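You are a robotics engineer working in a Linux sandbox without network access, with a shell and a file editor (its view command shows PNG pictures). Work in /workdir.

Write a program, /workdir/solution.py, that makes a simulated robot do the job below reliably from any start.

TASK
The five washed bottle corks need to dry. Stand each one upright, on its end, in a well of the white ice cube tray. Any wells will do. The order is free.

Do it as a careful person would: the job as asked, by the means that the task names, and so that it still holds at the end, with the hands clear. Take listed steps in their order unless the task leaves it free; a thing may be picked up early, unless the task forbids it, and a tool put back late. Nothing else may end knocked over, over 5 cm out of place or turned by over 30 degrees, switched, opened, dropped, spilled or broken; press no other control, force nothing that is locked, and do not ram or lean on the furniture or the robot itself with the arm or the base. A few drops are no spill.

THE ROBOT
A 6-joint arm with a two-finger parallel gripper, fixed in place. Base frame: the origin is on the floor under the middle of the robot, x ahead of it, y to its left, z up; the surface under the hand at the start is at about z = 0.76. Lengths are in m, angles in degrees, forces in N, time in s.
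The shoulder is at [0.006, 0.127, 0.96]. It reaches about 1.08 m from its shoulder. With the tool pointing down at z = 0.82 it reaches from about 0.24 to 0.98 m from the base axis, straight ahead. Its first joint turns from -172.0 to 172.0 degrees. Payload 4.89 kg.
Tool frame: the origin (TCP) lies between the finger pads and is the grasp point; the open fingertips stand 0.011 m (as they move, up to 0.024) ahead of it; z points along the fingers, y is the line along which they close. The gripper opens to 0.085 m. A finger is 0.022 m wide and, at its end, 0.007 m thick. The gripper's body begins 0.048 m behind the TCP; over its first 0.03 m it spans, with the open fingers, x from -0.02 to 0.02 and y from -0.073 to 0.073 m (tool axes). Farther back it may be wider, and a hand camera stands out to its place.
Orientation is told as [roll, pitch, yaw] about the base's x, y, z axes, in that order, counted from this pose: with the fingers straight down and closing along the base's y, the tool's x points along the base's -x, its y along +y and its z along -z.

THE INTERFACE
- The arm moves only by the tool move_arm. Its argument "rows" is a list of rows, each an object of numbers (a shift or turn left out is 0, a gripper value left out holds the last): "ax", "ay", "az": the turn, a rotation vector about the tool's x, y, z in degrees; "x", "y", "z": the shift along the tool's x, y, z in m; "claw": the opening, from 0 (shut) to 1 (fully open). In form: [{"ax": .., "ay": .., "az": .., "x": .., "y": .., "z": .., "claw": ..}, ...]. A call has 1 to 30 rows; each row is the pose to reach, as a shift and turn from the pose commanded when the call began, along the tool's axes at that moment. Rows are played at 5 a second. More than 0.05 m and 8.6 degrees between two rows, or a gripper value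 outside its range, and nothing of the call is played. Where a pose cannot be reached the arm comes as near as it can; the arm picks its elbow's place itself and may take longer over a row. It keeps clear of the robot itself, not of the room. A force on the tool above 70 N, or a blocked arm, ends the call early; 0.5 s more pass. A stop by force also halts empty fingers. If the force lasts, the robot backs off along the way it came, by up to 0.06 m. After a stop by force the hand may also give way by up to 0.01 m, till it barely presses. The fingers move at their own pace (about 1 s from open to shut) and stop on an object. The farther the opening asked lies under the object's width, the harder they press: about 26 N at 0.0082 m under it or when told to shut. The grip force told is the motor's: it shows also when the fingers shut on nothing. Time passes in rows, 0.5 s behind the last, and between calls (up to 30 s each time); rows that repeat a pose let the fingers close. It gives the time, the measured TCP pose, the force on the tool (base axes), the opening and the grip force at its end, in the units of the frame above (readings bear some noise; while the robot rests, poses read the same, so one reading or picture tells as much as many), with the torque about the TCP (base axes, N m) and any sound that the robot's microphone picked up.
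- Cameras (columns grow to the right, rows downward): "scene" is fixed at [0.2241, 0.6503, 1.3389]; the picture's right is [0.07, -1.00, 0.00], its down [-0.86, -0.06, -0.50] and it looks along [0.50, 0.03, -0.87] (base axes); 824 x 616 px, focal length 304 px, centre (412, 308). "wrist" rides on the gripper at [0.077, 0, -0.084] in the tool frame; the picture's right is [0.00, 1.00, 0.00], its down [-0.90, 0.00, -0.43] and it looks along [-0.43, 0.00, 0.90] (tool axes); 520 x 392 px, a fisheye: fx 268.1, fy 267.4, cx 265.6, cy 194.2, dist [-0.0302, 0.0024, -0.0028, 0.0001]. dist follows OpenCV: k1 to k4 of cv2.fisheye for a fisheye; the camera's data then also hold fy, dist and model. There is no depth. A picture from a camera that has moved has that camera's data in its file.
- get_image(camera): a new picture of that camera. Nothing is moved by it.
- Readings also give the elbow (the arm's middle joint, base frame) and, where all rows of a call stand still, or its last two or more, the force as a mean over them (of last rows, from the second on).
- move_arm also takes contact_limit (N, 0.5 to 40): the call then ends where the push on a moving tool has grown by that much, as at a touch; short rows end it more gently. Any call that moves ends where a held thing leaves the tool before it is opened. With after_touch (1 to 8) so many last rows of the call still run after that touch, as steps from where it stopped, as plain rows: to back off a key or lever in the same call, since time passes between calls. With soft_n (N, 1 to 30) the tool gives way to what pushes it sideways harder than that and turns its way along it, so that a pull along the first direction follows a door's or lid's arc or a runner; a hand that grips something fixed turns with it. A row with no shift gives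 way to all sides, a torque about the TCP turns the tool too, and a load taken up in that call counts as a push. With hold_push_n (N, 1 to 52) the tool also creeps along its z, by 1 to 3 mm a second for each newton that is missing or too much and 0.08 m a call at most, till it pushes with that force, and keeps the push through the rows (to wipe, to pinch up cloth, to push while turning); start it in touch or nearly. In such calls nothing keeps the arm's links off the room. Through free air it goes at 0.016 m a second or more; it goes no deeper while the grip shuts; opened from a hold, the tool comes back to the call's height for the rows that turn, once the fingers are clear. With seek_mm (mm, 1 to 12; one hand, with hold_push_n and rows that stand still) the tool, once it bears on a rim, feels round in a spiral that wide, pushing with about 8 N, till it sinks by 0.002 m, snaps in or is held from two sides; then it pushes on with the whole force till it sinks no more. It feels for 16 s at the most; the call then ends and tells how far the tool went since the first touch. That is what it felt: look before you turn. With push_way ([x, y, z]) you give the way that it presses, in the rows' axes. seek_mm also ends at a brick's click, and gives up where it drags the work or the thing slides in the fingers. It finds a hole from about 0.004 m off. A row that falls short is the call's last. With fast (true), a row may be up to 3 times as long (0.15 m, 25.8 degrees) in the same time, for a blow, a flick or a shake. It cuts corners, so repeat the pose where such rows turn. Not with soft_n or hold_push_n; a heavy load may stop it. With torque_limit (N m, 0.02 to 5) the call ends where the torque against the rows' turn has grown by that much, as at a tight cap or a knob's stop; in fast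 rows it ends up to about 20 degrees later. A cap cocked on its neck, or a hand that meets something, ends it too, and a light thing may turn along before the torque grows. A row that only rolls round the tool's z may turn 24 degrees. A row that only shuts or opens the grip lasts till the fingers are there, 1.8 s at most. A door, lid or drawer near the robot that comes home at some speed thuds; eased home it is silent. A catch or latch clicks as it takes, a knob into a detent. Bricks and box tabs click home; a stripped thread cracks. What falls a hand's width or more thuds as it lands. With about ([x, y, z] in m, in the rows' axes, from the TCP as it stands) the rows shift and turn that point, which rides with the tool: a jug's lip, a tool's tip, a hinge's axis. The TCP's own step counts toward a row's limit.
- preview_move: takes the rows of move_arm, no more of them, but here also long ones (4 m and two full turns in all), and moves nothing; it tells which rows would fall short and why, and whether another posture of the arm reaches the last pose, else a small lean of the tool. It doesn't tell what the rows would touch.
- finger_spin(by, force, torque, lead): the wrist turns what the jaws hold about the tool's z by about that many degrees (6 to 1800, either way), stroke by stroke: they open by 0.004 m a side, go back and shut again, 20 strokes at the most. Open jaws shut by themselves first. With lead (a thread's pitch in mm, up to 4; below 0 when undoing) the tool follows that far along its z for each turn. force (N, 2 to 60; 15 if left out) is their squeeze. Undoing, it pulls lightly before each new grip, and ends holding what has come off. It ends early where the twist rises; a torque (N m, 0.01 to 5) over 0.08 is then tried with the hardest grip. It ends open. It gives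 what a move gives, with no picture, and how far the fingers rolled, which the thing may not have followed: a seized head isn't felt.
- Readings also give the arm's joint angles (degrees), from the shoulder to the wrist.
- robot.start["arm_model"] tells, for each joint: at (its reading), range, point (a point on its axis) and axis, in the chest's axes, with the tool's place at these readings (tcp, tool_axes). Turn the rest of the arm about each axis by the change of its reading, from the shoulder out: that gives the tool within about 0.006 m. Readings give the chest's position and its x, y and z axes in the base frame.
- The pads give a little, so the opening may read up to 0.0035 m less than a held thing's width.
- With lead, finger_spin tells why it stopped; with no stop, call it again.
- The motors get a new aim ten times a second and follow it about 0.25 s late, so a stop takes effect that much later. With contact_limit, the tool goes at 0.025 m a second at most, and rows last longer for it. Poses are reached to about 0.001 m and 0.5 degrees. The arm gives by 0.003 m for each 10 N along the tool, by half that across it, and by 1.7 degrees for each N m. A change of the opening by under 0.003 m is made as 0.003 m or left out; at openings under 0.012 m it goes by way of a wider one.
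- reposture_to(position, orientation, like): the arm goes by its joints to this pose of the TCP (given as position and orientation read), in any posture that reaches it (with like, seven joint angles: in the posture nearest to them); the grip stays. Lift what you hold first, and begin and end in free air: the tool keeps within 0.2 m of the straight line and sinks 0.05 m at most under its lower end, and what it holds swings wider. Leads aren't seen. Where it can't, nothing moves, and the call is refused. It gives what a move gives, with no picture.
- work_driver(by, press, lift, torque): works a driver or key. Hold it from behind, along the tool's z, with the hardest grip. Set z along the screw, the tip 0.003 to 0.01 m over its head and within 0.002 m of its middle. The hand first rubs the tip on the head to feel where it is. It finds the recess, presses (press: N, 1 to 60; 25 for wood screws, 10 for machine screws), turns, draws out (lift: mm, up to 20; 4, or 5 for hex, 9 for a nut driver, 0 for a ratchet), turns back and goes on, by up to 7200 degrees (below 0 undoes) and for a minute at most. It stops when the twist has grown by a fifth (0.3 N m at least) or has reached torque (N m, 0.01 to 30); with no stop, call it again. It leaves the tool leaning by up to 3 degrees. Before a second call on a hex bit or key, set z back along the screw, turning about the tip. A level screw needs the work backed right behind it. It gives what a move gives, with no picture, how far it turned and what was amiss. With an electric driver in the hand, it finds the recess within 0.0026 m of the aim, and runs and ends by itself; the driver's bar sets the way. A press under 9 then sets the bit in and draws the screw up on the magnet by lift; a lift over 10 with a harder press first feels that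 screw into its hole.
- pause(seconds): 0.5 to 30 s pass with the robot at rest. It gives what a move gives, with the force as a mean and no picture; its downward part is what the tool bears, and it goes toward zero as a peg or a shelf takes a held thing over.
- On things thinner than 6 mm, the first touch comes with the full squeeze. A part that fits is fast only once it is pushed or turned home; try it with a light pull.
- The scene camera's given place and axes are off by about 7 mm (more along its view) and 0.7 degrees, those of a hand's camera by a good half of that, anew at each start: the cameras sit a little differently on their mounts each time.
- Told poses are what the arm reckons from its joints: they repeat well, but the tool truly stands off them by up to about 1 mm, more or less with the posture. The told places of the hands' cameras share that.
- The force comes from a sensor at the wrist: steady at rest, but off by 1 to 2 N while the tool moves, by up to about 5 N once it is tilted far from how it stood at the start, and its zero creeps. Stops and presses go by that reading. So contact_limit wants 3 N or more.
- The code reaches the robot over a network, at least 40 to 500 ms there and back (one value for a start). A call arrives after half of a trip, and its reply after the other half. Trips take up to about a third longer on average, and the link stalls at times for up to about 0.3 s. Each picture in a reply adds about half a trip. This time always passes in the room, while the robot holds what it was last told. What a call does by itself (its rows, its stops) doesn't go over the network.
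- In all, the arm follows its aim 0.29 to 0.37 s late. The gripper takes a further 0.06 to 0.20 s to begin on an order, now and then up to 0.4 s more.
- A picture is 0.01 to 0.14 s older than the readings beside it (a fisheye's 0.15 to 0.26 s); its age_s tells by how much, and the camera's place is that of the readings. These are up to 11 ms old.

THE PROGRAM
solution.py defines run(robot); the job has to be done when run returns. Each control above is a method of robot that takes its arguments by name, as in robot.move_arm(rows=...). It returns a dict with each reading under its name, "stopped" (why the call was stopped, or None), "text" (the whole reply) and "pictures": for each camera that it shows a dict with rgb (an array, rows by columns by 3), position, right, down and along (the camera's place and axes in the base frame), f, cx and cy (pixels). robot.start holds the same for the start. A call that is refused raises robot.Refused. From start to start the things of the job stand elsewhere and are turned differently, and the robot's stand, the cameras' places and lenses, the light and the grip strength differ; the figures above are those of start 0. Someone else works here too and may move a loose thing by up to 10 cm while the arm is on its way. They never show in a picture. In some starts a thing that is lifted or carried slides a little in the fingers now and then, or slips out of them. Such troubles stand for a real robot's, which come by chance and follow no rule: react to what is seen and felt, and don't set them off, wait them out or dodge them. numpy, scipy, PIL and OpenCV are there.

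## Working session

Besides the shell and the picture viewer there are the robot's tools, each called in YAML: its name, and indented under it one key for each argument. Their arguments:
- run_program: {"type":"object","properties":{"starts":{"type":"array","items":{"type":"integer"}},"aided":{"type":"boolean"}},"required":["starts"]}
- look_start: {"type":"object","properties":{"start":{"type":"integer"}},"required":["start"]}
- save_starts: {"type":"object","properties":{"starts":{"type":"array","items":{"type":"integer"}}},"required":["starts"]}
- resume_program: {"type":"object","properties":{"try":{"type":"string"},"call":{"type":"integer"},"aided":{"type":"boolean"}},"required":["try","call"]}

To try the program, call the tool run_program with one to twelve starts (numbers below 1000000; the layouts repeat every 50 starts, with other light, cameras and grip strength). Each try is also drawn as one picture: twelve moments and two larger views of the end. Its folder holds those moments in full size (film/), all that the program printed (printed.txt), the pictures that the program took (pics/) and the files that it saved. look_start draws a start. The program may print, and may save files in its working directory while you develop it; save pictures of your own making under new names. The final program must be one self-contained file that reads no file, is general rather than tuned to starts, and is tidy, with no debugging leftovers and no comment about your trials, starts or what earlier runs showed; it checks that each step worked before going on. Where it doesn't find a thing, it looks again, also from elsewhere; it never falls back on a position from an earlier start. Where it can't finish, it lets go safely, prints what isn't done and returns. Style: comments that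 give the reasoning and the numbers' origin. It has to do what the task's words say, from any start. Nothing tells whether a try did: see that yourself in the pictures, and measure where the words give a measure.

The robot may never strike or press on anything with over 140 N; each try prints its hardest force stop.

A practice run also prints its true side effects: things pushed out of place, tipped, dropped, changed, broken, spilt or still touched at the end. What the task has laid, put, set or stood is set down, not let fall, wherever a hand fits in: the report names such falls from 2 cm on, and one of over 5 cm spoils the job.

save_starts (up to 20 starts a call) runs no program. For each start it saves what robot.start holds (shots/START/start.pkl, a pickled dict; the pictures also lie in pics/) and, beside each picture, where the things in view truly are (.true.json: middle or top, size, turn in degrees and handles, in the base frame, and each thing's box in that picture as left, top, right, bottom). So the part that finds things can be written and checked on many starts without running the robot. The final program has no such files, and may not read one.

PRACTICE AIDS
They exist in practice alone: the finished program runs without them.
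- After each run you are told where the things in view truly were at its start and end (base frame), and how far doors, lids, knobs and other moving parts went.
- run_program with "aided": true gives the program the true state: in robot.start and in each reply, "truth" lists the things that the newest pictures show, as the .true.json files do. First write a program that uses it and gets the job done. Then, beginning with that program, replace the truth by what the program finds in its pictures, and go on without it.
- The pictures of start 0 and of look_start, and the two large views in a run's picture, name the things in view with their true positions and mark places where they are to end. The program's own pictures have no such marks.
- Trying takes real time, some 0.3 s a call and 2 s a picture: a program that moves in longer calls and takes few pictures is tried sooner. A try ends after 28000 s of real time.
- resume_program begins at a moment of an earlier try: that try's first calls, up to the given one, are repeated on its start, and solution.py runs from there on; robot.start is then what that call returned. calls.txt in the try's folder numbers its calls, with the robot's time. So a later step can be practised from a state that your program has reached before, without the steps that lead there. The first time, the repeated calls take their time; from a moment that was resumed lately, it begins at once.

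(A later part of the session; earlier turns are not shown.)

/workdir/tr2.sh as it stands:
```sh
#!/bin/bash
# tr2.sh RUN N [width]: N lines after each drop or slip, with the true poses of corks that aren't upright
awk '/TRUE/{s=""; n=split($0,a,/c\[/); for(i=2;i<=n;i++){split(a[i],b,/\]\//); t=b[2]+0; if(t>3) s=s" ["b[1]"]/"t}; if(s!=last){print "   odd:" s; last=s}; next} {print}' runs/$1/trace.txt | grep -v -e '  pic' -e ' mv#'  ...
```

```bash
cd /workdir && sed -n 760,1300p main.py
```

```text
    way = np.linspace(start, end, 60)
    return sum(apart(way, cork.middle).min() < 0.028 for cork in corks)


# ---- The job --------------------------------------------------------------------------------------
class Job:
    def __init__(self, robot):
        self.robot, self.arm = robot, Arm(robot)
        self.mount = np.zeros(6)
        self.tray = None
        self.filled = set()  # wells with an upright cork
        self.barred = set()  # wells that something else is in, or over
        self.others = []  # loose corks seen so far, besides the one being handled
        self.leads = []  # spots where a cork is thought to be
        self.vacated = []  # spots of table that a cork was taken from
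        self.hold = None
        self.portraits = []  # of the corks taken up but not yet put in a well, the latest last
        self.upset = None  # where the cork is that has fallen over and may be upside down, if any
        self.attempts = []  # where corks were when they were gone for
        self.unsure = False  # whether the tray needs a look
        self.lenience = 0  # towards poor matches, once a whole search has been in vain
        self.setbacks = 0

    # -- Looking
    def picture(self, camera="wrist"):
        picture = self.robot.get_image(camera=camera)["pictures"][camera]
        return View(picture, self.mount) if camera == "wrist" else View(picture)

    def look(self, spot, yaw, height=LOOK_HEIGHT):
        with suppress(FellShort):  # a picture from nearby serves as well
            self.arm.travel(look_pose(spot, yaw, height), WIDE)
        return self.picture()

    @property
    def variation(self):
        """A turn that differs after each setback, so that glare or a hidden side doesn't recur."""
        return wrap(37 * self.setbacks, 60)

    def sweep(self, centre):
        """Spots that cover the arm's reach round a centre, the nearest first."""
        spots = [at_height(J1_AXIS + r * heading(bearing(centre) + a)[:2], TABLE + CORK_H / 2)
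                 for r in (0.39, 0.58, 0.77, 0.96) for a in np.degrees(np.arange(-4, 5) * 0.28 / r) if abs(a) < 75]
        return sorted((s for s in spots if apart(s, centre) < 0.75 and ahead(s)), key=lambda s: apart(s, centre))

    # -- The tray
    def find_tray(self):
        """Look from above where the scene camera has the tray, then all over, and calibrate on it."""
        _, guess = search_tray(self.picture("scene"), (0.3, 0), 0.8, 0.004)
        for spot in [guess.middle] + self.sweep(self.arm.pose.point):
            score, tray = search_tray(self.look(spot, bearing(spot) + self.variation), spot, 0.25, 0.003)
            if score > 0.22 and self.calibrate(tray):
                return
        raise Setback("the tray was not found")

    def calibrate(self, guess):
        """Views from four sides agree on the tray's place only with the camera's true mount."""
        views, found = [], []
        for turn, height in ((90, 0.95), (0, 0.9), (-90, 0.9), (-160, 0.92)):
            view = self.look(guess.middle, bearing(guess.middle) + turn + self.variation / 2, height)
            matches = []
            for nearer in (-0.012, 0, 0.012):  # an error along the view scales the pattern
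                view.remount(np.array([0, 0, nearer, 0, 0, 0]))
                matches.append((*search_tray(view, guess.middle, 0.06, 0.002), view.mount))
            _, tray, mount = max(matches, key=lambda match: match[0])
            view.remount(mount)
            found.append(lock_tray(view, tray, LOOSE_MOUNT))
            views.append(view)
            if tray_score(view, found[-1]) < TRAY_MATCH:
                return False
        # In glare a single view may be out by a well, so the views decide on that together.
        choices = [[tray.in_step_with(choice) for tray in found] for choice in found]
        found = max(choices, key=lambda trays: sum(map(tray_score, views, trays)))
        found = [lock_tray(view, tray, LOOSE_MOUNT) for view, tray in zip(views, found)]
        alone = list(map(tray_score, views, found))
        edges = [rim_edges(view, tray, 2.5) for view, tray in zip(views, found)]
        views[0].remount(np.zeros(6))
        tray = adjust(views, edges, found[0], LOOSE_MOUNT)
        if any(tray_score(view, tray) < 0.85 * score or apart(tray.middle, own.middle) > 0.02
               for view, own, score in zip(views, found, alone)):
            raise Setback("the views of the tray disagree")
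        self.tray, self.mount = tray.turned_like(self.tray or tray), views[0].mount
        return True

    def track_tray(self, view):
        """Update the tray's place, also if it has been moved; whether it was seen."""
        found = search_tray(view, self.tray.middle, 0.13, 0.003)[1].turned_like(self.tray)
        stayed, moved = (lock_tray(view, tray, KNOWN_MOUNT) for tray in (self.tray, found))
        # With an end hidden, the pattern matches about as well a well further on: don't jump for that.
        tray = moved if tray_score(view, moved) > max(tray_score(view, stayed), TRAY_MATCH) + 0.12 else stayed
        if tray_score(view, tray) < TRAY_MATCH:
            return False
        self.tray = tray
        return True

    def check_tray(self):
        """See which wells hold an upright cork.  Gives the views, and any corks in or on the tray that aren't."""
        for _ in range(3):
            before = self.tray
            across = bearing(before.middle) + wrap(np.degrees(before.turn) + 90 - bearing(before.middle), 180)
            views = [self.look(before.middle + 0.02 * heading(yaw), yaw, 0.93) for yaw in (across - 25, across + 25)]
            if not self.track_tray(views[1]):
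                self.find_tray()
            elif apart(before.middle, self.tray.middle) < 0.02 and tray_score(views[0], self.tray) > TRAY_MATCH:
                break
        else:
            raise Setback("the tray was not seen well")
        warm = set().union(*(brown_wells(view, self.tray) for view in views))
        self.others = [cork for cork in self.others if not self.tray.covers(cork.middle)]
        filled, amiss = {}, []
        for well in sorted(warm | self.filled):
            upright, other = content_of_well(views, self.tray, well)
            if other and all(apart(other.middle, cork.middle) > 0.01 for cork in amiss):
                # Glare hides much of an outline and lets a wrong pose match: two closer views have to agree.
                closer = [self.look(other.middle, across + turn, 0.9) for turn in (-60, 60)]
                upright, other = content_of_well(views + closer, self.tray, well)
            if other:
                amiss.append(other)
            elif well in self.filled and (upright.score > MATCH - 0.15 or well in warm):
                filled[well] = upright
            elif upright.score > MATCH and count_near(self.attempts, upright.middle, 0.015) > 1:
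                filled[well] = upright
            elif upright.score > MATCH - 0.15:
                amiss.append(upright)  # it fell in, and was not felt to stand on the floor
        amiss = [cork for cork in distinct(amiss) if all(apart(cork.middle, c.middle) > 0.02 for c in filled.values())]
        self.filled, self.barred, self.unsure = set(filled), warm, bool(amiss)
        return views, amiss

    @property
    def in_the_way(self):
        """The corks known to be about, besides the one being handled."""
        middles = [self.tray.place(WELLS[well], WELL_FLOOR + CORK_H / 2) for well in self.filled]
        return self.others + [Cork(middle, UP, STANDING, 1) for middle in middles]

    # -- Finding corks
    def inspect(self, spot):
        """Two views of a spot, and the corks on which both agree; what is higher or lower shifts between them."""
        views = [self.look(spot, bearing(spot) + turn + self.variation) for turn in (-30, 30)]
        seen = distinct(search_corks(views[1], self.tray, STANDING))
        seen += [cork for view in views for cork in search_corks(view, self.tray, LYING)]
        corks = [refit(views, cork, 0.002, tray=self.tray, count=60) for cork in seen]
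        for cork in distinct([cork for cork in seen if self.tray.covers(cork.middle, 0.03)]):
            corks += leaning_on_tray(views, self.tray, cork.middle)
        corks = distinct([cork for cork in corks if believable(cork, views, self.tray, self.lenience)])
        # A good match in the newer view alone is out of the other's sight, or has just been moved there.
        doubtful = [cork for cork in seen if cork.freedom is STANDING and cork.score > MATCH + 0.1]
        self.leads = [lead for lead in self.leads if apart(lead, spot) > 0.08]
        self.others = distinct(corks + [other for other in self.others if apart(other.middle, spot) > 0.12])
        return views, corks, doubtful

    def find_cork(self):
        """The next cork on the table, with its views; None if none is to be found."""
        def scene_hints():
            return [cork.middle for cork in search_corks(self.picture("scene"), self.tray, STANDING)[:6]]

        sources, queue, visited = [scene_hints, lambda: self.sweep(self.tray.middle)], [], []
        while self.leads or queue or sources:
            if not self.leads and not queue:
                queue = sources.pop(0)()
                continue
            spot = (self.leads or queue).pop(0)
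            if count_near(visited, spot, 0.04) >= 2 or not ahead(spot):
                continue
            visited.append(spot)
            views, corks, doubtful = self.inspect(spot)
            # A fallen cork comes first; one that has defeated the hand again and again waits for the rest.
            corks = [cork for cork in corks if count_near(self.attempts, cork.middle, 0.015) < 3]
            corks.sort(key=lambda cork: (cork.freedom is STANDING, apart(cork.middle, spot)))
            for cork in corks + doubtful:
                if not count_near(self.leads, cork.middle, 0.03):
                    self.leads.append(cork.middle)
            # Only a cork in the middle of the views has all its surroundings in sight.
            if corks and apart(corks[0].middle, spot) < 0.07:
                return corks[0], views
            if corks and corks[0].freedom is not STANDING:
                self.leads.insert(0, corks[0].middle)
        return None

    def attend_to(self, cork):
        """Make it the cork that is being handled, and the first to be looked for after a setback."""
        self.others = [other for other in self.others if apart(other.middle, cork.middle) > 0.02]
        self.leads = [cork.middle] + [lead for lead in self.leads if apart(lead, cork.middle) > 0.02]

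    # -- Planning
    def best_place(self, hold, spots):
        """The cheapest way to put a held cork on one of the spots of table or, given none, in a free well."""
        corks, start = self.in_the_way, self.arm.pose.point
        options = []
        for well in self.free_wells() if spots is None else []:
            foot = self.tray.place(WELLS[well], WELL_FLOOR)
            cost = 0.3 * sum(apart(foot, cork.middle) < 0.05 for cork in corks) + passed_over(start, foot, corks)
            # Fingers that close along the tray centre the cork the way in which a well is narrowest.
            options += [Place(cost + abs(wrap(skew, 180)) / 90, foot, np.degrees(self.tray.turn) + 90 + skew, well)
                        for skew in range(0, 360, 15)]
        for spot in spots or []:
            cost = 3 * apart(spot, start) + passed_over(start, spot, corks)
            options += [Place(cost, at_height(spot, TABLE), yaw, None) for yaw in range(0, 360, 20)]
        best = Place(np.inf, None, 0, None)
        for place in sorted(options, key=lambda place: place.cost):
            if place.cost >= best.cost:
                break
            pose = resting_pose(hold, place.foot, place.yaw)
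            cost = place.cost + strain(pose, hold.width + RELEASE, self.tray, corks) + abs(posture(pose)[1]) / 1000
            if hold.lying is not None and cost < best.cost:
                cost += strain_to_stand(hold.resting(place.foot, place.yaw), self.tray, corks)
            if cost < best.cost:
                best = place._replace(cost=cost)
        return best

    def bare_spots(self, near):
        """Free spots near a point and within easy reach.  Between places where the job's things stood is table."""
        known = self.vacated + self.leads + [near, self.tray.middle]
        spots = [a + share * (b - a) for a, b, share in product(known, known, (0, 0.25, 0.5))]
        taken, kept = [cork.middle for cork in self.others], []
        for spot in sorted(spots, key=lambda spot: apart(spot, near) + 3 * max(0, apart(spot, J1_AXIS) - 0.85)):
            if not self.tray.covers(spot, 0.045) and all(apart(spot, other) > 0.06 for other in taken + kept):
                kept.append(spot)
        return kept[:6]

    def free_wells(self):
        """The nearest to the robot first."""
        wells = set(range(len(WELLS))) - self.filled - self.barred
        return sorted(wells, key=lambda well: apart(self.tray.place(WELLS[well], RIM), J1_AXIS))

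    def best_grip(self, cork, grips, spots):
        """Of the grips, the easiest both to take and to set down; None if none will do."""
        corks = self.in_the_way
        rng = np.random.default_rng(self.setbacks)
        best_cost, best = np.inf, None
        for cost, hold, tilt, yaws in grips:
            poses = [pose_for(hold, cork.middle, yaw, tilt) for yaw in yaws]
            costs = cost + np.array([strain(pose, hold.width + APPROACH, self.tray, corks) for pose in poses])
            if costs.min() >= best_cost:
                continue
            place = self.best_place(hold, spots)
            if place.cost == np.inf:
                continue
            # Turning little on the way keeps the carry short; after setbacks, other sides get a chance.
            roll = posture(resting_pose(hold, place.foot, place.yaw))[1]
            costs += [place.cost + abs(posture(pose)[1] - roll) / 360 for pose in poses]
            costs += 0.2 * min(self.setbacks, 3) * rng.random(len(poses))
            if costs.min() < best_cost:
                best_cost, best = costs.min(), Grip(hold, yaws[costs.argmin()], tilt)
        return best

    # -- Handling
    def pick(self, cork, views, grip):
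        hold, yaw, tilt = grip
        # Two looks on the way down sharpen the aim, and show whether the cork is still there.
        looks = []
        for height in (0.07, 0.025):
            self.arm.travel(raised(pose_for(hold, cork.middle, yaw, tilt), height), hold.width + APPROACH)
            views = views + [self.picture()]
            cork = refit(views[-3:], cork, 0.002, swing=0.05, tray=self.tray)
            if cork_score(views[-1], cork.middle, cork.axis, self.tray) < MATCH - 0.1:
                raise Setback("a cork is not where it was")
            looks.append((self.arm.pose, views[-1]))
        if cork.freedom is STANDING and self.upset is None and not self.tray.covers(cork.middle):
            self.portraits.append(Portrait(cork, looks))
        pose = pose_for(hold, cork.middle, yaw, tilt)
        if self.arm.move(pose, feel=True) and self.arm.pose.point[2] > pose.point[2] + 0.002:
            raise Setback("the fingers touched something beside a cork")
        self.arm.grip(0)
        # The pads give by up to 3.5 mm.
        if not -0.0045 < self.arm.reading["gripper_width"] - hold.width < 0.003:
            self.arm.grip(hold.width + APPROACH)
            raise Setback("the fingers did not close on a cork")
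        self.hold = hold
        self.vacated.append(cork.middle)
        lifted = hold.resting(at_height(cork.middle, CARRY), yaw).middle
        self.arm.move(pose_for(hold, lifted, yaw, tilt), step=0.02)
        self.leads = [lead for lead in self.leads if apart(lead, cork.middle) > 0.02]

    def see_hold(self, view):
        """Update how the cork sits in the fingers, in case it has slid or swung."""
        point, axes = self.arm.pose.point, self.arm.axes
        frame = np.array([np.cross(axes[:, 1], UP), axes[:, 1], UP])
        expected = point + axes @ self.hold.offset

        def score(x):
            # One view hardly tells a shift along its line of sight; a cork slides down more than sideways.
            axis = np.sin(x[..., 3:]) * frame[0] + np.cos(x[..., 3:]) * UP
            return cork_score(view, expected + x[..., :3] @ frame, axis) - 25 * abs(x[..., 0]) - 0.5 * abs(x[..., 3])

        x = climb(score, np.zeros(4), [0.004, 0.001, 0.008, 0.2], count=1500)
        if score(x) > max(0.4, score(x * [0, 1, 0, 0]) + 0.1):
            self.hold = Hold(self.hold.offset + (x[0] * frame[0] + x[2] * UP) @ axes, self.hold.lean - np.degrees(x[3]))

    def lower(self, foot, yaw):
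        """Lower the held cork until it touches; whether it then rests at the foot's height."""
        touched = self.arm.move(resting_pose(self.hold, foot - 0.015 * UP, yaw), feel=True)
        # It may have slid a little since the last look; a rim would stop it 28 mm early.
        return touched and self.arm.pose.point[2] < resting_pose(self.hold, foot, yaw).point[2] + 0.01

    def let_go(self):
        if self.arm.opening == 0:
            self.arm.grip(max(self.arm.reading["gripper_width"], 2 * CORK_R) + RELEASE)
        if self.arm.pose.point[2] < 0.9:
            self.arm.move(raised(self.arm.pose, 0.07), step=0.02)

    def deliver(self, spots):
        """Put the held cork down on one of the spots or, given none, in a well.  Gives it as it should then be."""
        place = None
        for _ in range(6):
            place = place or self.best_place(self.hold, spots)
            if place.cost == np.inf:
                break
            _, foot, yaw, well = place
            self.arm.move(resting_pose(self.hold, at_height(foot, CARRY), yaw))
            view, lean = self.picture(), self.hold.lean
            if self.hold.lying is None:
                self.see_hold(view)
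            if well is not None:
                # From a leaning hand, the fingers may hide nearly all of the tray.
                if not self.track_tray(view) and len(rim_matches(view, self.tray)) > len(RIM_EDGES) / 5:
                    break
                foot = self.tray.place(WELLS[well], WELL_FLOOR)
            if apart(foot, place.foot) > 0.006 or abs(self.hold.lean - lean) > 5:
                place = None
                continue
            above = resting_pose(self.hold, at_height(foot, CARRY), yaw)
            self.arm.move(above)
            if self.lower(foot, yaw):
                self.let_go()
                return self.verify(self.hold.resting(foot, yaw), well)
            self.arm.move(above, step=0.02)
            if well is None:
                spots = [spot for spot in spots if apart(spot, foot) > 0.01]
            else:
                self.barred.add(well)
            place = None
        raise Setback("no place would take the cork")

    def verify(self, cork, well):
        """Note where the cork has been put.  One on the table is looked at when it is taken again."""
        if well is None:
            self.leads.insert(0, cork.middle)
            self.upset = None if self.upset is None else cork.middle
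        else:
            self.filled.add(well)
            self.lenience = 0
            del self.portraits[-1:]
            self.unsure |= standing_in_well([self.picture()], self.tray, well).score < MATCH + 0.05
        return cork

    # -- Fallen corks
    def draw_out(self, cork):
        """A cork can roll 6 mm under the tray's rim.  Fingers closing along that side catch it at any angle."""
        local, gap = self.tray.local(cork.middle), self.tray.gap(cork.middle)
        side = np.argmax(abs(local) - TRAY_HALF)
        outward, slant = np.sign(local[side]) * self.tray.axes[side], abs(cork.axis @ self.tray.axes[1 - side])
        pinch = at_height(cork.middle, TABLE + CORK_R) + max(0, FINGER_HALF + 0.003 - gap) * outward
        draw = (0.04 - gap) * outward
        opening = CORK_H * slant + 2 * CORK_R * np.sqrt(1 - slant ** 2) + APPROACH

        def cost(pose):
            return sum(strain(p, opening, self.tray, self.in_the_way) for p in (pose, shifted(pose, draw)))

        pose = min((pose_for(lying_hold(90, lean), pinch, azimuth(outward) + turn)
                    for lean in (0, -20, 20, -40, 45) for turn in (0, 180)), key=cost)
        if cost(pose) == np.inf:
            raise Setback("the hand cannot get at a cork beside the tray")
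        self.arm.travel(raised(pose, 0.025), opening)
        if self.arm.move(pose, feel=True):
            raise Setback("the fingers touched something beside a cork")
        self.arm.grip(CORK_R)
        self.arm.move(shifted(pose, draw + 0.002 * UP), feel=True)
        self.arm.grip(opening)
        self.let_go()
        self.leads[0] = cork.middle + draw

    def replace(self, cork, views, choices):
        """Put a cork on the table by the first (grips, spots) that will do.  Gives it as it then is, with views."""
        for grips, spots in choices:
            grip = self.best_grip(cork, grips, spots)
            if grip:
                break
        else:
            raise Setback("the hand cannot get at a cork")
        self.pick(cork, views, grip)
        cork = self.deliver(spots)
        views, _, _ = self.inspect(cork.middle)
        self.attend_to(cork)
        cork = refit(views, cork, 0.004)
        if cork.score < MATCH - 0.05:
            raise Setback("a cork did not stay where it was put")
        return cork, views

    def stand_at(self, cork, views, spot):
        """Stand a cork on the spot, or as near as may be, with the end up that its axis points to."""
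        for _ in range(4):
            standing = cork.freedom is STANDING
            if standing and apart(cork.middle, spot) < 0.01:
                break
            near = self.bare_spots(spot if standing else cork.middle)
            choices = [(standing_grips(cork), [spot]), (standing_grips(cork), near)]
            if lies(cork):
                # The wrist comes down on the side of the top, so that should not point away from the robot.
                awkward = strain_to_stand(cork, self.tray, self.in_the_way) > 9
                choices.insert(0 if awkward else 2, (lying_grips(cork), near))
            cork, views = self.replace(cork, views, choices)
        return cork, views

    def unlikeness(self, cork, portrait):
        """How much a standing cork's top differs from the portrait, seen as it was then."""
        changes = []
        for pose, earlier in portrait.looks:
            self.arm.travel(shifted(pose, cork.middle - portrait.cork.middle), 2 * CORK_R + APPROACH)
            view = self.picture()
            seen = refit([view], cork, 0.002)
            if seen.score < MATCH - 0.1:
                raise Setback("a cork is not where it was")
            changes.append(change_of_top((earlier, refit([earlier], portrait.cork, 0.002)), (view, seen)))
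        return abs(np.mean(changes))

    def restore(self, cork, views, portrait):
        """Stand a fallen cork the same way up as before.

        Its ends differ only in shade, by a few percent, so it goes back into the light of its portrait.
        If it is unlike that, it is turned over, and back again should that be worse."""
        spot, seen = portrait.cork.middle, []
        while True:
            cork, views = self.stand_at(cork, views, spot)
            if len(seen) == 2 or apart(cork.middle, spot) > 0.01:
                return cork, views
            seen.append(self.unlikeness(cork, portrait))
            if seen[-1] < (seen[0] if len(seen) == 2 else ALIKE):
                return cork, views
            cork, views = self.replace(cork, views, [(tipping_grips(), self.bare_spots(spot))])

    # -- The course of the job
    def back_off(self):
        """After a setback: stand a held cork back on the table, open and rise."""
        if self.arm.opening == 0:
            self.leads.insert(0, at_height(self.arm.pose.point + FINGER_TIP * self.arm.axes[:, 2], TABLE + CORK_H / 2))
            self.unsure |= self.tray.covers(self.leads[0], 0.1)
        if self.arm.holding:
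            place = self.best_place(self.hold, self.bare_spots(self.leads[0]))
            foot, yaw = (place.foot, place.yaw) if place.cost < np.inf else (at_height(self.leads[0], TABLE), self.arm.pose.yaw)
            self.leads[0], self.unsure = foot + CORK_H / 2 * UP, True
            self.arm.move(resting_pose(self.hold, at_height(foot, CARRY), yaw))
            self.lower(foot, yaw)
        self.let_go()

    def recover(self):
        """Back off; a cork may slip or the arm be stopped on that way, too."""
        for _ in range(3):
            try:
                return self.back_off()
            except (Setback, self.robot.Refused) as setback:
                print(f"Setback while backing off: {setback}.")

    def step(self):
        """Deal with one cork; False once there is nothing left that can be done."""
        if self.tray is None:
            self.find_tray()
        found = None
        if self.unsure or len(self.filled) >= CORKS:
            views, amiss = self.check_tray()
            if len(self.filled) >= CORKS:
                return False
            found = amiss and (amiss[0], views)
            self.others += amiss
        found = found or self.find_cork()
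        if not found:
            searched_twice = self.lenience > 0
            self.unsure, self.attempts, self.lenience = True, [], 0.07
            return not searched_twice
        cork, views = found
        self.attempts.append(cork.middle)
        self.attend_to(cork)
        if cork.freedom is not STANDING and 0 < self.tray.gap(cork.middle) < 0.029 and cork.middle[2] < RIM:
            if lies(cork) or strain_to_stand(cork, self.tray, self.in_the_way) == np.inf:
                self.draw_out(cork)
                return True
        if lies(cork):
            cork = min(cork, end_for_end(cork), key=lambda way: strain_to_stand(way, self.tray, self.in_the_way))
            self.upset = cork.middle
        elif cork.axis[2] < 0:
            cork = end_for_end(cork)
        # Either end is better than none: after many setbacks, a cork is just stood up.
        if self.upset is not None and apart(self.upset, cork.middle) < 0.015 and self.portraits and self.setbacks < 8:
            cork, views = self.restore(cork, views, self.portraits[-1])
        self.upset = None
        grip = self.best_grip(cork, standing_grips(cork), None)
        if grip:
            self.pick(cork, views, grip)
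            self.deliver(None)
        else:
            # No one grip serves both here and at a well: it goes by way of a better spot.
            spots = [spot for spot in self.bare_spots(cork.middle) if apart(spot, cork.middle) > 0.04]
            self.replace(cork, views, [(standing_grips(cork), spots), (lying_grips(cork) if lies(cork) else [], spots)])
        return True

    def run(self):
        for _ in range(40):
            try:
                if self.setbacks > 15 or not self.step():
                    break
            except (Setback, self.robot.Refused) as setback:
                print(f"Setback: {setback}.")
                self.setbacks += 1
                self.recover()
        if len(self.filled) >= CORKS:
            print("All five corks stand upright in wells of the tray.")
        else:
            print(f"Not done: only {len(self.filled)} of the {CORKS} corks stand in wells of the tray.")


def run(robot):
    Job(robot).run()
```

```bash
cd /workdir && cat mk.sh hook_drop.py devtail.py; python chk.py '024_*'; ./mk.sh 0 2 0.6 0.0 0.10 35
```

```text
#!/bin/bash
# mk.sh [SEED MAX P BACK0 BACK1 TILT]
cat main.py devtail.py > solution.py
if [ -n "$1" ]; then echo "DROP_SEED, DROP_MAX, DROP_P, DROP_BACK, DROP_TILT = $1, $2, $3, ($4, $5), $6" >> solution.py; cat hook_${7:-drop}.py >> solution.py; fi
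python -m py_compile solution.py

def drops(p, j):
    """Practice only: open the fingers part way through some carries, as a slip would."""
    rng = np.random.default_rng(int(1e4 * abs(p.start['position'][0] + p.start['position'][1])) + DROP_SEED)
    move = Arm.move; state = {'n': 0, 'seen': 0}
    deliver = Job.deliver
    def deliver2(self, spots):
        state['armed'] = spots is None and state['n'] < DROP_MAX and rng.random() < DROP_P
        return deliver(self, spots)
    Job.deliver = deliver2
    def move2(self, goal, step=0.04, feel=False):
        if state.get('armed') and self.holding and not feel:
            state['armed'] = False; state['n'] += 1
            a, b = self.pose, goal; d = apart(a.point, b.point)
            back = rng.uniform(*DROP_BACK); s = max(0.05, 1 - back / d)
            mid = Pose(a.point + s * (b.point - a.point) + np.r_[rng.uniform(-.012, .012, 2), 0], a.yaw + s * wrap(b.yaw - a.yaw), np.clip(a.lean + rng.uniform(-1, 1) * DROP_TILT, -40, 50))
            mid = pose_for(j.hold, mid.point + tool_axes(mid.yaw, a.lean) @ j.hold.offset, mid.yaw, mid.lean - j.hold.lean)
            move(self, mid)
            self.reading = self.robot.move_arm(rows=[{'claw': .5}] * 2)
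            self.reading = self.robot.move_arm(rows=[{'z': -.03, 'claw': .5}, {'z': -.04, 'claw': 0}, {'z': -.04, 'claw': 0}] + [{'z': -.04, 'claw': 0}] * 4)
            T('DROP', back)
            raise Setback('injected drop')
        return move(self, goal, step, feel)
    Arm.move = move2
HOOKS.append(drops)


# ======== development harness ========
import builtins, traceback, time as _time
_f = open('trace.txt', 'w')
def T(*a): builtins.print(*a, file=_f, flush=True)
def print(*a): builtins.print(*a); T('##', *a)
def _s(x):
    if isinstance(x, View): return 'V%d' % x.picture.get('n', -1)
    if isinstance(x, Cork): return 'C(%s t%.0f %s %.2f)' % (_s(x.middle), np.degrees(np.arccos(min(1, abs(x.axis[2])))), 'SLA'[int(x.freedom.sum() > 2) + int(x.freedom.sum() > 3)], x.score)
    if isinstance(x, np.ndarray): return '[' + ' '.join('%.4f' % v for v in x.ravel()[:6]) + ']'
    if isinstance(x, (list, tuple, set)): return '(' + ', '.join(_s(v) for v in x) + ')'
    if isinstance(x, float): return '%.3f' % x
    return str(x)
def _wrap(owner, name, args=True, extra=None):
    fn = owner[name] if isinstance(owner, dict) else getattr(owner, name)
    def g(*a, **k):
        t0 = _time.process_time(); r = fn(*a, **k)
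        T(name, _s([x for x in a if not isinstance(x, (Job, Tray)) and not hasattr(x, 'send')][:1 if name in ('best_grip', 'replace', 'unlikeness') else 2]) if args else '', '->', _s(r), extra(*a) if extra else '', '%.1fs' % (_time.process_time() - t0))
        return r
    if isinstance(owner, dict): owner[name] = g
    else: setattr(owner, name, g)
for _n in ('inspect', 'best_grip', 'lower', 'verify', 'unlikeness', 'replace'): _wrap(Job, _n)
_wrap(Job, 'calibrate', extra=lambda j, t: (_s(j.tray), _s(j.mount)))
_wrap(Job, 'track_tray', extra=lambda j, v: (_s(j.tray), '%.2f' % tray_score(v, j.tray)))
_wrap(Job, 'see_hold', extra=lambda j, v: _s(j.hold))
_wrap(Job, 'check_tray', extra=lambda j: j.filled)
_siw = standing_in_well
def standing_in_well(views, tray, well):
    r = _siw(views, tray, well); w = [a[well] - b for a, b in (warmth_of_wells(v, tray) for v in views)]
    T('  well', well, _s(views), _s(r), np.round(w, 2), np.round([cork_score(v, r.middle, UP, tray) for v in views], 2))
    return r
_wrap(globals(), 'anyhow_at_well'); _wrap(Job, 'back_off'); _wrap(Job, 'draw_out'); _wrap(globals(), 'change_of_top')
_rf = refit
def refit(views, cork, reach, **k):
    r = _rf(views, cork, reach, **k)
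    if k.get('swing') == 0.05: T('  close', _s(views), _s(r), '%.2f' % cork_score(views[-1], r.middle, r.axis, k.get('tray')))
    return r
class _Proxy:
    def __init__(s, robot): s.r = robot; s.start = robot.start; s.Refused = robot.Refused; s.n = 0; s.known = ''; s.job = None; s.calls = 0
    def truth(s, r):
        if 'truth' in r:
            t = ' '.join('%s%s/%s' % (k['name'][0], k['centre'], k['tilt'] if k['name'] == 'cork' else k.get('yaw', 0)) for k in r['truth']).replace(', ', ' ')
            if t != s.known: T('    TRUE', t)
            s.known = t
    def get_image(s, camera):
        r = s.r.get_image(camera=camera); s.n += 1; s.calls += 1; r['pictures'][camera]['n'] = s.n; T('  pic', s.n, camera); s.truth(r); return r
    def move_arm(s, **k):
        r = s.r.move_arm(**k); s.calls += 1
        T('  mv#%d' % s.calls, len(k['rows']), 't%.0f' % r['time'], r['position'], r['orientation'], 'j6', r['joint angles'][-1], 'w', r['gripper_width'], 'F', r['ft_force'] if 'contact_limit' in k else '', r['stopped'] or '',
          [l for l in r['text'].split('\n') if 'short' in l or 'sound' in l or 'heard' in l] or '')
        return r
HOOKS = []
def run(robot):
    p = _Proxy(robot); j = p.job = Job(p)
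    for h in HOOKS: h(p, j)
    try: j.run()
    except Exception: print(traceback.format_exc())
024_start33 [0, 0, 0, 0, 0] close 0.73 verify 0.79 track 0.73 Fmax 2 insp 14 short 0 lum 185 burnt 0.19 lowerFail 0
024_start34 [0, 0, 0, 0, 0, -127] close 0.74 verify 0.80 track 0.96 Fmax 2 insp 7 short 0 lum 151 burnt 0.12 lowerFail 0
024_start39 [0, 0, 0, 0, 0, -127] close 0.61 verify 0.80 track 0.81 Fmax 1 insp 11 short 0 lum 108 burnt 0.00 lowerFail 0
024_start78 [0, 0, 0, 0, 0] close 0.67 verify 0.76 track 0.65 Fmax 2 insp 5 short 0 lum 131 burnt 0.06 lowerFail 0
024_start80 [0, 0, 0, 0, 0, -127] close 0.78 verify 0.85 track 0.92 Fmax 2 insp 5 short 0 lum 135 burnt 0.04 lowerFail 0
024_start81 [0, 0, 0, 0, 0, -127] close 0.78 verify 0.83 track 0.96 Fmax 2 insp 5 short 0 lum 103 burnt 0.00 lowerFail 0
024_start82 [0, 0, 0, 0, 0, -127] close 0.66 verify 0.73 track 0.70 Fmax 1 insp 6 short 0 lum 153 burnt 0.15 lowerFail 0
024_start83 [0, 0, 0, 0, 0] close 0.74 verify 0.83 track 0.95 Fmax 1 insp 5 short 0 lum 132 burnt 0.02 lowerFail 0
024_start84 [0, 0, 0, 0, 0, -127] close 0.73 verify 0.82 track 0.92 Fmax 1 insp 6 short 0 lum 125 burnt 0.00 lowerFail 0
024_start85 [0, 0, 0, 0, 0] close 0.73 verify 0.79 track 0.96 Fmax 1 insp 6 short 0 lum 107 burnt 0.00 lowerFail 0
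024_start87 [0, 0, 0, 0, 0, -127] close 0.70 verify 0.79 track 0.85 Fmax 1 insp 5 short 0 lum 132 burnt 0.12 lowerFail 0
024_start88 [0, 0, 0, 0, 0, -127] close 0.76 verify 0.84 track 0.35 Fmax 3 insp 7 short 0 lum 166 burnt 0.16 lowerFail 0
```

run_program:
  starts: [1,2,3,4,29,36]
  aided: true

```text
start 1: the program ran to its end; ended at 566 s after 214 calls; force stops 0; side effects: none; picture: runs/025_start1/film.png
truly, at the start (base frame, m): cork middle [0.824, 0.643, 0.78], turned 67.0 degrees; ice cube tray middle [0.348, 0.625, 0.776], turned -153.0 degrees; cork middle [0.623, 0.369, 0.78], turned 92.0 degrees; cork middle [0.538, 0.377, 0.78], turned 96.0 degrees; cork middle [0.368, 0.329, 0.78], turned -118.0 degrees; cork middle [0.586, 0.498, 0.78], turned 117.0 degrees; round loaf middle [0.5, 0.85, 0.812], turned -90.0 degrees
truly, at the end (base frame, m): cork middle [0.359, 0.606, 0.784], turned 135.0 degrees; ice cube tray middle [0.348, 0.625, 0.776], turned -153.0 degrees; cork middle [0.296, 0.573, 0.784], turned 118.0 degrees; cork middle [0.245, 0.598, 0.784], turned 170.0 degrees; cork middle [0.307, 0.629, 0.784], turned -4.0 degrees; cork middle [0.37, 0.66, 0.784], turned 144.0 degrees; spoon middle [0.27, 0.86, 0.764], turned 0.0 degrees; round loaf middle [0.5, 0.85, 0.812], turned -90.0 degrees; breakfast bowl middle [0.27, 0.98, 0.792], turned 23.0 degrees
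Setback: injected drop.
Setback: a cork is not where it was.
Setback: injected drop.
All five corks stand upright in wells of the tray.

start 2: the program ran to its end; ended at 471 s after 200 calls; force stops 0; side effects: none; picture: runs/025_start2/film.png
truly, at the start (base frame, m): cork middle [0.776, 0.65, 0.78], turned -12.0 degrees; ice cube tray middle [0.534, 0.506, 0.776], turned -109.0 degrees; cork middle [0.701, 0.594, 0.78], turned 91.0 degrees; cork middle [0.339, 0.495, 0.78], turned -53.0 degrees; cork middle [0.396, 0.418, 0.78], turned 81.0 degrees; cork middle [0.206, 0.687, 0.78], turned 158.0 degrees
truly, at the end (base frame, m): cork middle [0.59, 0.598, 0.784], turned -70.0 degrees; ice cube tray middle [0.535, 0.506, 0.776], turned -109.0 degrees; cork middle [0.568, 0.532, 0.784], turned 71.0 degrees; cork middle [0.521, 0.4, 0.784], turned -92.0 degrees; cork middle [0.489, 0.447, 0.784], turned 30.0 degrees; cork middle [0.543, 0.466, 0.784], turned 116.0 degrees; round loaf middle [0.5, 0.9, 0.812], turned -90.0 degrees; cider cup middle [0.773, 0.84, 0.789], turned -127.0 degrees
Setback: a cork is not where it was.
Setback: injected drop.
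Setback: injected drop.
All five corks stand upright in wells of the tray.

start 3: the program ran to its end; ended at 457 s after 189 calls; force stops 0; side effects: none; picture: runs/025_start3/film.png
truly, at the start (base frame, m): cork middle [0.783, 0.34, 0.78], turned 102.0 degrees; ice cube tray middle [0.525, 0.636, 0.776], turned 177.0 degrees; cork middle [0.745, 0.648, 0.78], turned -49.0 degrees; cork middle [0.443, 0.356, 0.78], turned -119.0 degrees; cork middle [0.354, 0.612, 0.78], turned 63.0 degrees; cork middle [0.63, 0.501, 0.78], turned -23.0 degrees
truly, at the end (base frame, m): cork middle [0.454, 0.616, 0.784], turned 70.0 degrees; ice cube tray middle [0.525, 0.636, 0.776], turned 177.0 degrees; cork middle [0.629, 0.607, 0.784], turned -23.0 degrees; cork middle [0.562, 0.656, 0.784], turned -102.0 degrees; cork middle [0.421, 0.663, 0.784], turned 13.0 degrees; cork middle [0.491, 0.661, 0.784], turned -7.0 degrees; round loaf middle [0.55, 0.85, 0.812], turned -90.0 degrees; spoon middle [0.32, 0.86, 0.764], turned 0.0 degrees; cider cup middle [0.823, 0.791, 0.789], turned -127.0 degrees; breakfast bowl middle [0.32, 0.98, 0.792], turned 23.0 degrees; jam jar middle [0.62, 1.04, 0.809], turned -24.0 degrees
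Setback: injected drop.
Setback: injected drop.
All five corks stand upright in wells of the tray.

start 4: the program ran to its end; ended at 447 s after 192 calls; force stops 0; side effects: none; picture: runs/025_start4/film.png
truly, at the start (base frame, m): cork middle [0.946, 0.421, 0.78], turned 6.0 degrees; ice cube tray middle [0.321, 0.67, 0.776], turned 162.0 degrees; cork middle [0.512, 0.655, 0.78], turned 9.0 degrees; cork middle [0.472, 0.427, 0.78], turned -51.0 degrees; cork middle [0.548, 0.71, 0.78], turned -33.0 degrees; cork middle [0.496, 0.569, 0.78], turned 136.0 degrees
truly, at the end (base frame, m): cork middle [0.415, 0.615, 0.784], turned 19.0 degrees; ice cube tray middle [0.321, 0.67, 0.776], turned 162.0 degrees; cork middle [0.295, 0.702, 0.784], turned 22.0 degrees; cork middle [0.315, 0.647, 0.784], turned -49.0 degrees; cork middle [0.229, 0.724, 0.784], turned -10.0 degrees; cork middle [0.248, 0.67, 0.784], turned 140.0 degrees; spoon middle [0.32, 0.91, 0.764], turned 0.0 degrees; round loaf middle [0.55, 0.9, 0.812], turned -90.0 degrees; breakfast bowl middle [0.32, 1.03, 0.792], turned 23.0 degrees
Setback: injected drop.
Setback: injected drop.
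All five corks stand upright in wells of the tray.

start 29: the program ran to its end; ended at 985 s after 354 calls; force stops 0; side effects: none; picture: runs/025_start29/film.png
truly, at the start (base frame, m): cork middle [0.761, 0.446, 0.78], turned -116.0 degrees; ice cube tray middle [0.419, 0.586, 0.776], turned 4.0 degrees; cork middle [0.668, 0.446, 0.78], turned 114.0 degrees; cork middle [0.68, 0.581, 0.78], turned 47.0 degrees; cork middle [0.271, 0.372, 0.78], turned 98.0 degrees; cork middle [0.473, 0.412, 0.78], turned 163.0 degrees
truly, at the end (base frame, m): cork middle [0.453, 0.61, 0.784], turned -91.0 degrees; ice cube tray middle [0.419, 0.586, 0.776], turned 4.0 degrees; cork middle [0.351, 0.557, 0.784], turned 138.0 degrees; cork middle [0.42, 0.563, 0.784], turned 52.0 degrees; cork middle [0.313, 0.6, 0.784], turned -97.0 degrees; cork middle [0.382, 0.604, 0.784], turned -172.0 degrees; round loaf middle [0.45, 0.85, 0.812], turned -90.0 degrees; spoon middle [0.22, 0.86, 0.764], turned 0.0 degrees; breakfast bowl middle [0.22, 0.98, 0.792], turned 23.0 degrees
Setback: injected drop.
Setback: injected drop.
Setback: a cork is not where it was.
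All five corks stand upright in wells of the tray.

start 36: the program ran to its end; ended at 818 s after 306 calls; force stops 0; side effects: none; picture: runs/025_start36/film.png
truly, at the start (base frame, m): cork middle [0.75, 0.484, 0.78], turned 81.0 degrees; ice cube tray middle [0.401, 0.563, 0.776], turned -13.0 degrees; cork middle [0.572, 0.396, 0.78], turned 38.0 degrees; cork middle [0.361, 0.269, 0.78], turned -78.0 degrees; cork middle [0.412, 0.348, 0.78], turned -103.0 degrees; cork middle [0.324, 0.447, 0.78], turned 0.0 degrees
truly, at the end (base frame, m): cork middle [0.44, 0.576, 0.784], turned 88.0 degrees; ice cube tray middle [0.401, 0.563, 0.776], turned -13.0 degrees; cork middle [0.396, 0.541, 0.784], turned 44.0 degrees; cork middle [0.371, 0.592, 0.784], turned -70.0 degrees; cork middle [0.328, 0.556, 0.784], turned -111.0 degrees; cork middle [0.303, 0.607, 0.784], turned 7.0 degrees; round loaf middle [0.45, 0.8, 0.812], turned -90.0 degrees; spoon middle [0.22, 0.81, 0.764], turned 0.0 degrees; cider cup middle [0.723, 0.741, 0.789], turned -127.0 degrees; breakfast bowl middle [0.22, 0.93, 0.792], turned 23.0 degrees; jam jar middle [0.52, 0.99, 0.809], turned -24.0 degrees
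Setback: injected drop.
Setback: injected drop.
All five corks stand upright in wells of the tray.
```

```bash
cd /workdir; python chk.py '025_*'; for s in 29 36; do echo == $s; ./tr2.sh 025_start$s 6 220 | head -60; done
```

```text
025_start1 [0, 0, 0, 0, 0] close 0.68 verify 0.76 track 0.92 Fmax 2 insp 10 short 0 lum 144 burnt 0.09 lowerFail 0
025_start2 [0, 0, 0, 0, 0, -127] close 0.68 verify 0.74 track 0.27 Fmax 1 insp 8 short 0 lum 145 burnt 0.11 lowerFail 0
025_start29 [0, 0, 0, 0, 0] close 0.64 verify 0.68 track 0.42 Fmax 1 insp 42 short 0 lum 212 burnt 0.26 lowerFail 0
025_start3 [0, 0, 0, 0, 0, -127] close 0.73 verify 0.87 track 0.81 Fmax 1 insp 8 short 0 lum 134 burnt 0.00 lowerFail 0
025_start36 [0, 0, 0, 0, 0, -127] close 0.73 verify 0.82 track 0.92 Fmax 2 insp 18 short 0 lum 124 burnt 0.00 lowerFail 0
025_start4 [0, 0, 0, 0, 0] close 0.72 verify 0.81 track 0.96 Fmax 1 insp 7 short 0 lum 164 burnt 0.14 lowerFail 0
== 29
DROP .0929011859226158
## Setback: injected drop.
   odd: [0.274 0.484 0.771]/90
  well 6 (V12, V13) C([.417 .560 .784] t0 S 0.14) [0.16 0.12] [0.38 0.14]
anyhow_at_well ((V12, V13), 6) -> None
  well 7 (V12, V13) C([.415 .609 .784] t0 S 0.10) [0.13 0.17] [0.38 0.1 ]
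DROP .0982299348342439
## Setback: injected drop.
  well 6 (V25, V26) C([.421 .560 .784] t0 S 0.11) [0.16 0.12] [0.11 0.36]
anyhow_at_well ((V25, V26), 6) -> None
  well 7 (V25, V26) C([.420 .604 .784] t0 S 0.10) [0.15 0.17] [0.1  0.45]
anyhow_at_well ((V25, V26), 7) -> None
== 36
DROP .0737926905089212
## Setback: injected drop.
   odd: [0.385 0.497 0.771]/90
check_tray () -> ((V18, V19), ()) {12} 0.3s
inspect ([.345 .479 .780]) -> ((V20, V21), (C([.384 .497 .770] t90 L 0.78), C([.569 .398 .780] t0 S 0.66)), (C([.569 .398 .780] t0 S 0.67)))
draw_out (C([.384 .497 .770] t90 L 0.78)) -> None
DROP .0711406018616806
## Setback: injected drop.
   odd: [0.325 0.488 0.771]/90
check_tray () -> ((V45, V46), ()) {12} 0.4s
inspect ([.364 .505 .780]) -> ((V47, V48), (C([.323 .488 .770] t90 L 0.83), C([.569 .398 .780] t0 S 0.64)), (C([.569 .398 .780] t0 S 0.65)))
best_grip (C([.323 .488 .770] t90 L 0.83)) -> (([-.005 .000 .028], 50.000, None), 13.886, -90.000)
```

```bash
cd /workdir && cat tr.sh; grep -v '^  mv\|^  pic\|^  close\|^see_hold\|^track\|^  well\|^lower' runs/025_start29/trace.txt | grep -v 'TRUE' | sed 's/0\.\([0-9][0-9][0-9]\)[0-9]/.\1/g' | cut -c1-190 | head -120
```

```text
#!/bin/bash
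grep -v -e TRUE -e '  pic' -e ' mv#' runs/$1/trace.txt | cut -c1-${2:-260} | sed 's/0\.\([0-9]\{3\}\)[0-9]/.\1/g'
calibrate () -> True ('(0.419, 0.586, 0.079)', '[.002 -.000 -.007 .002 -.004 -.001]') 2.2s
inspect ([.263 .367 .780]) -> ((V8, V9), (C([.473 .413 .780] t0 S 0.73), C([.271 .373 .780] t0 S 0.70)), (C([.474 .413 .780] t0 S 0.74), C([.249 .255 .780] t0 S 0.73), C([.273 .255 .780] t0 
best_grip (C([.271 .373 .780] t0 S 0.70)) -> (([-.000 .000 .033], 0, None), 80, 0)  0.1s
DROP .0929011859226158
## Setback: injected drop.
back_off () -> None  0.0s
anyhow_at_well ((V12, V13), 6) -> None  0.8s
anyhow_at_well ((V12, V13), 7) -> None  0.8s
check_tray () -> ((V12, V13), ()) set() 1.9s
inspect ([.290 .528 .780]) -> ((V14, V15), (C([.273 .486 .770] t90 L 0.79)), (C([.473 .413 .780] t0 S 0.74)))  3.2s
best_grip (C([.273 .486 .770] t90 L 0.79)) -> (([.002 .000 .027], -40.000, None), -109.361, 90.000)  0.1s
verify (C([.270 .373 .780] t0 S 1.00), None) -> C([.270 .373 .780] t0 S 1.00)  0.0s
inspect ([.270 .373 .780]) -> ((V19, V20), (C([.271 .374 .780] t0 S 0.66)), (C([.272 .374 .780] t0 S 0.70), C([.254 .263 .780] t0 S 0.69)))  3.5s
replace (C([.273 .486 .770] t90 L 0.79)) -> (C([.271 .374 .780] t0 S 0.66), (V19, V20))  3.9s
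change_of_top ((V10, C([.271 .373 .780] t0 S 0.76)), (V21, C([.272 .373 .780] t0 S 0.65))) -> 0.000  0.0s
change_of_top ((V11, C([.270 .373 .780] t0 S 0.75)), (V22, C([.270 .372 .780] t0 S 0.78))) -> 0.000  0.0s
unlikeness (C([.271 .374 .780] t0 S 0.66)) -> 0.000  0.1s
best_grip (C([.271 .374 .780] t0 S 0.66)) -> (([-.000 .000 .033], 0, None), 90, 0)  0.1s
DROP .0982299348342439
## Setback: injected drop.
back_off () -> None  0.0s
anyhow_at_well ((V25, V26), 6) -> None  0.9s
anyhow_at_well ((V25, V26), 7) -> None  1.0s
check_tray () -> ((V25, V26), ()) set() 2.3s
inspect ([.300 .508 .780]) -> ((V27, V28), (C([.301 .509 .780] t0 S 0.71), C([.473 .413 .780] t0 S 0.67)), (C([.301 .511 .780] t0 S 0.71), C([.474 .413 .780] t0 S 0.68)))  3.5s
best_grip (C([.301 .509 .780] t0 S 0.71)) -> (([-.000 .000 .033], 0, None), 90, 0)  0.1s
verify (C([.312 .600 .784] t0 S 1.00), 1) -> C([.312 .600 .784] t0 S 1.00)  0.0s
inspect ([.473 .413 .780]) -> ((V33, V34), (C([.473 .413 .780] t0 S 0.73), C([.667 .447 .780] t0 S 0.63), C([.761 .447 .780] t0 S 0.60)), (C([.473 .414 .780] t0 S 0.74), C([.667 .447 .780] t
best_grip (C([.473 .413 .780] t0 S 0.73)) -> (([-.000 .000 .033], 0, None), 70, 0)  0.1s
verify (C([.382 .605 .784] t0 S 1.00), 5) -> C([.382 .605 .784] t0 S 1.00)  0.0s
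inspect ([.249 .255 .780]) -> ((V39, V40), (), ())  3.3s
inspect ([.667 .447 .780]) -> ((V41, V42), (C([.667 .447 .780] t0 S 0.71), C([.761 .447 .780] t0 S 0.68)), (C([.761 .447 .780] t0 S 0.78), C([.668 .448 .780] t0 S 0.73)))  3.3s
best_grip (C([.667 .447 .780] t0 S 0.71)) -> (([-.000 .000 .033], 0, None), 70, 0)  0.1s
verify (C([.351 .559 .784] t0 S 1.00), 2) -> C([.351 .559 .784] t0 S 1.00)  0.1s
inspect ([.761 .447 .780]) -> ((V47, V48), (C([.761 .446 .780] t0 S 0.66)), (C([.761 .446 .780] t0 S 0.67)))  3.8s
best_grip (C([.761 .446 .780] t0 S 0.66)) -> (([-.000 .000 .033], 0, None), 70, 0)  0.1s
verify (C([.452 .611 .784] t0 S 1.00), 9) -> C([.452 .611 .784] t0 S 1.00)  0.1s
inspect ([.933 .344 .780]) -> ((V54, V55), (), ())  4.7s
inspect ([.462 .656 .780]) -> ((V56, V57), (C([.681 .582 .780] t0 S 0.64)), ())  4.7s
inspect ([.681 .582 .780]) -> ((V58, V59), (), ())  4.5s
inspect ([.363 .494 .780]) -> ((V60, V61), (), ())  3.9s
inspect ([.561 .818 .780]) -> ((V62, V63), (), ())  4.4s
inspect ([.669 .470 .780]) -> ((V64, V65), (), ())  3.5s
inspect ([.202 .756 .780]) -> ((V66, V67), (), ())  4.5s
inspect ([.263 .332 .780]) -> ((V68, V69), (), (C([.261 .230 .780] t0 S 0.73), C([.285 .231 .780] t0 S 0.69)))  3.5s
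inspect ([.261 .230 .780]) -> ((V70, V71), (), ())  4.5s
inspect ([.558 .297 .780]) -> ((V72, V73), (), ())  5.6s
inspect ([.776 .639 .780]) -> ((V74, V75), (C([.680 .581 .780] t0 S 0.57)), ())  3.5s
inspect ([.680 .581 .780]) -> ((V76, V77), (), ())  4.4s
inspect ([.305 .928 .780]) -> ((V78, V79), (), ())  3.4s
inspect ([.432 .116 .780]) -> ((V80, V81), (), ())  3.7s
inspect ([.797 .222 .780]) -> ((V82, V83), (), ())  4.7s
inspect ([.929 .406 .780]) -> ((V84, V85), (), ())  4.5s
inspect ([.639 .032 .780]) -> ((V86, V87), (), ())  4.3s
inspect ([1.0098 .139 .780]) -> ((V88, V89), (), ())  3.6s
anyhow_at_well ((V90, V91), 1) -> C([.312 .599 .788] t7 A 0.70)  1.1s
anyhow_at_well ((V90, V91), 2) -> C([.353 .554 .787] t13 A 0.59)  1.0s
anyhow_at_well ((V90, V91), 5) -> C([.382 .599 .785] t13 A 0.76)  1.1s
check_tray () -> ((V90, V91), ()) {1, 2, 5, 9} 3.8s
inspect ([.670 .583 .780]) -> ((V93, V94), (), ())  5.1s
inspect ([.812 .817 .780]) -> ((V95, V96), (), ())  3.2s
inspect ([.622 .749 .780]) -> ((V97, V98), (), ())  3.6s
inspect ([.565 .633 .780]) -> ((V99, V100), (C([.681 .583 .780] t0 S 0.61)), (C([.680 .583 .780] t0 S 0.66)))  4.3s
inspect ([.681 .583 .780]) -> ((V101, V102), (), ())  4.4s
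inspect ([.922 .344 .780]) -> ((V103, V104), (), ())  3.6s
inspect ([.462 .656 .780]) -> ((V105, V106), (C([.681 .582 .780] t0 S 0.63), C([.688 .613 .770] t90 L 0.55)), (C([.681 .582 .780] t0 S 0.66)))  4.2s
inspect ([.363 .494 .780]) -> ((V107, V108), (), ())  3.5s
inspect ([.561 .818 .780]) -> ((V109, V110), (), ())  4.4s
inspect ([.669 .470 .780]) -> ((V111, V112), (), ())  3.9s
inspect ([.202 .756 .780]) -> ((V113, V114), (), ())  4.2s
inspect ([.263 .332 .780]) -> ((V115, V116), (C([.102 .292 .770] t90 L 0.61), C([.418 .294 .770] t90 L 0.59), C([.264 .294 .770] t90 L 0.59), C([.495 .294 .770] t90 L 0.58)), (C([.261 .230 .
best_grip (C([.264 .294 .770] t90 L 0.59)) -> (([-.003 .000 .026], 50.000, None), 266.663, -90.000)  0.1s
## Setback: a cork is not where it was.
back_off () -> None  0.0s
inspect ([.264 .294 .770]) -> ((V118, V119), (), (C([.244 .218 .780] t0 S 0.72), C([.268 .217 .780] t0 S 0.66)))  4.4s
inspect ([.418 .294 .770]) -> ((V120, V121), (), ())  4.3s
inspect ([.102 .292 .770]) -> ((V122, V123), (), (C([.148 .263 .780] t0 S 0.65)))  4.3s
inspect ([.670 .583 .780]) -> ((V125, V126), (C([.679 .582 .780] t0 S 0.52)), ())  4.1s
best_grip (C([.679 .582 .780] t0 S 0.52)) -> (([-.000 .000 .033], 0, None), 90, 0)  0.1s
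verify (C([.420 .564 .784] t0 S 1.00), 6) -> C([.420 .564 .784] t0 S 1.00)  0.1s
anyhow_at_well ((V131, V132), 1) -> C([.314 .597 .794] t8 A 0.68)  1.1s
anyhow_at_well ((V131, V132, V133, V134), 1) -> None  1.5s
anyhow_at_well ((V131, V132), 2) -> C([.352 .548 .788] t52 A 0.61)  0.9s
anyhow_at_well ((V131, V132), 5) -> C([.382 .600 .782] t15 A 0.74)  1.0s
anyhow_at_well ((V131, V132), 9) -> C([.451 .608 .784] t9 A 0.75)  0.9s
check_tray () -> ((V131, V132), ()) {1, 2, 5, 6, 9} 6.1s
## All five corks stand upright in wells of the tray.
```

```bash
cd /workdir && cat runpics.py; python runpics.py 025_start29 56 57 58 59 125 126
```

```text
import glob, json, re, numpy as np
from PIL import Image
def pics(run):
    """picture number (as in the trace) -> picture dict"""
    out={}
    fs=[f for f in sorted(glob.glob(f'runs/{run}/pics/*.png')) if '/000_' not in f]
    fs.sort(key=lambda f:int(f.split('/')[-1].split('_')[0]))
    for n,f in enumerate(fs,1):
        d=json.load(open(f[:-4]+'.json')); d['rgb']=np.array(Image.open(f).convert('RGB')); out[n]=d
    return out
def truths(run):
    out={};n=0;cur=None
    for l in open(f'runs/{run}/trace.txt'):
        if l.startswith('  pic'): n=int(l.split()[1]); out[n]=cur
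        if 'TRUE' in l:
            cur=[(a,np.array(b.split(),float),float(c)) for a,b,c in re.findall(r'(\w)\[([^\]]*)\]/([-\d.]+)',l)]; out[n]=cur
    return out
def mount(run):
    for l in open(f'runs/{run}/trace.txt'):
        if l.startswith('calibrate') and 'True' in l: return np.array(re.findall(r"'\[(.*?)\]'",l)[0].split(),float)
if __name__=='__main__':
    import sys; from mont import mont
    P=pics(sys.argv[1]); mont([P[int(n)]['rgb'] for n in sys.argv[2:]],3,'my/a.png')
```

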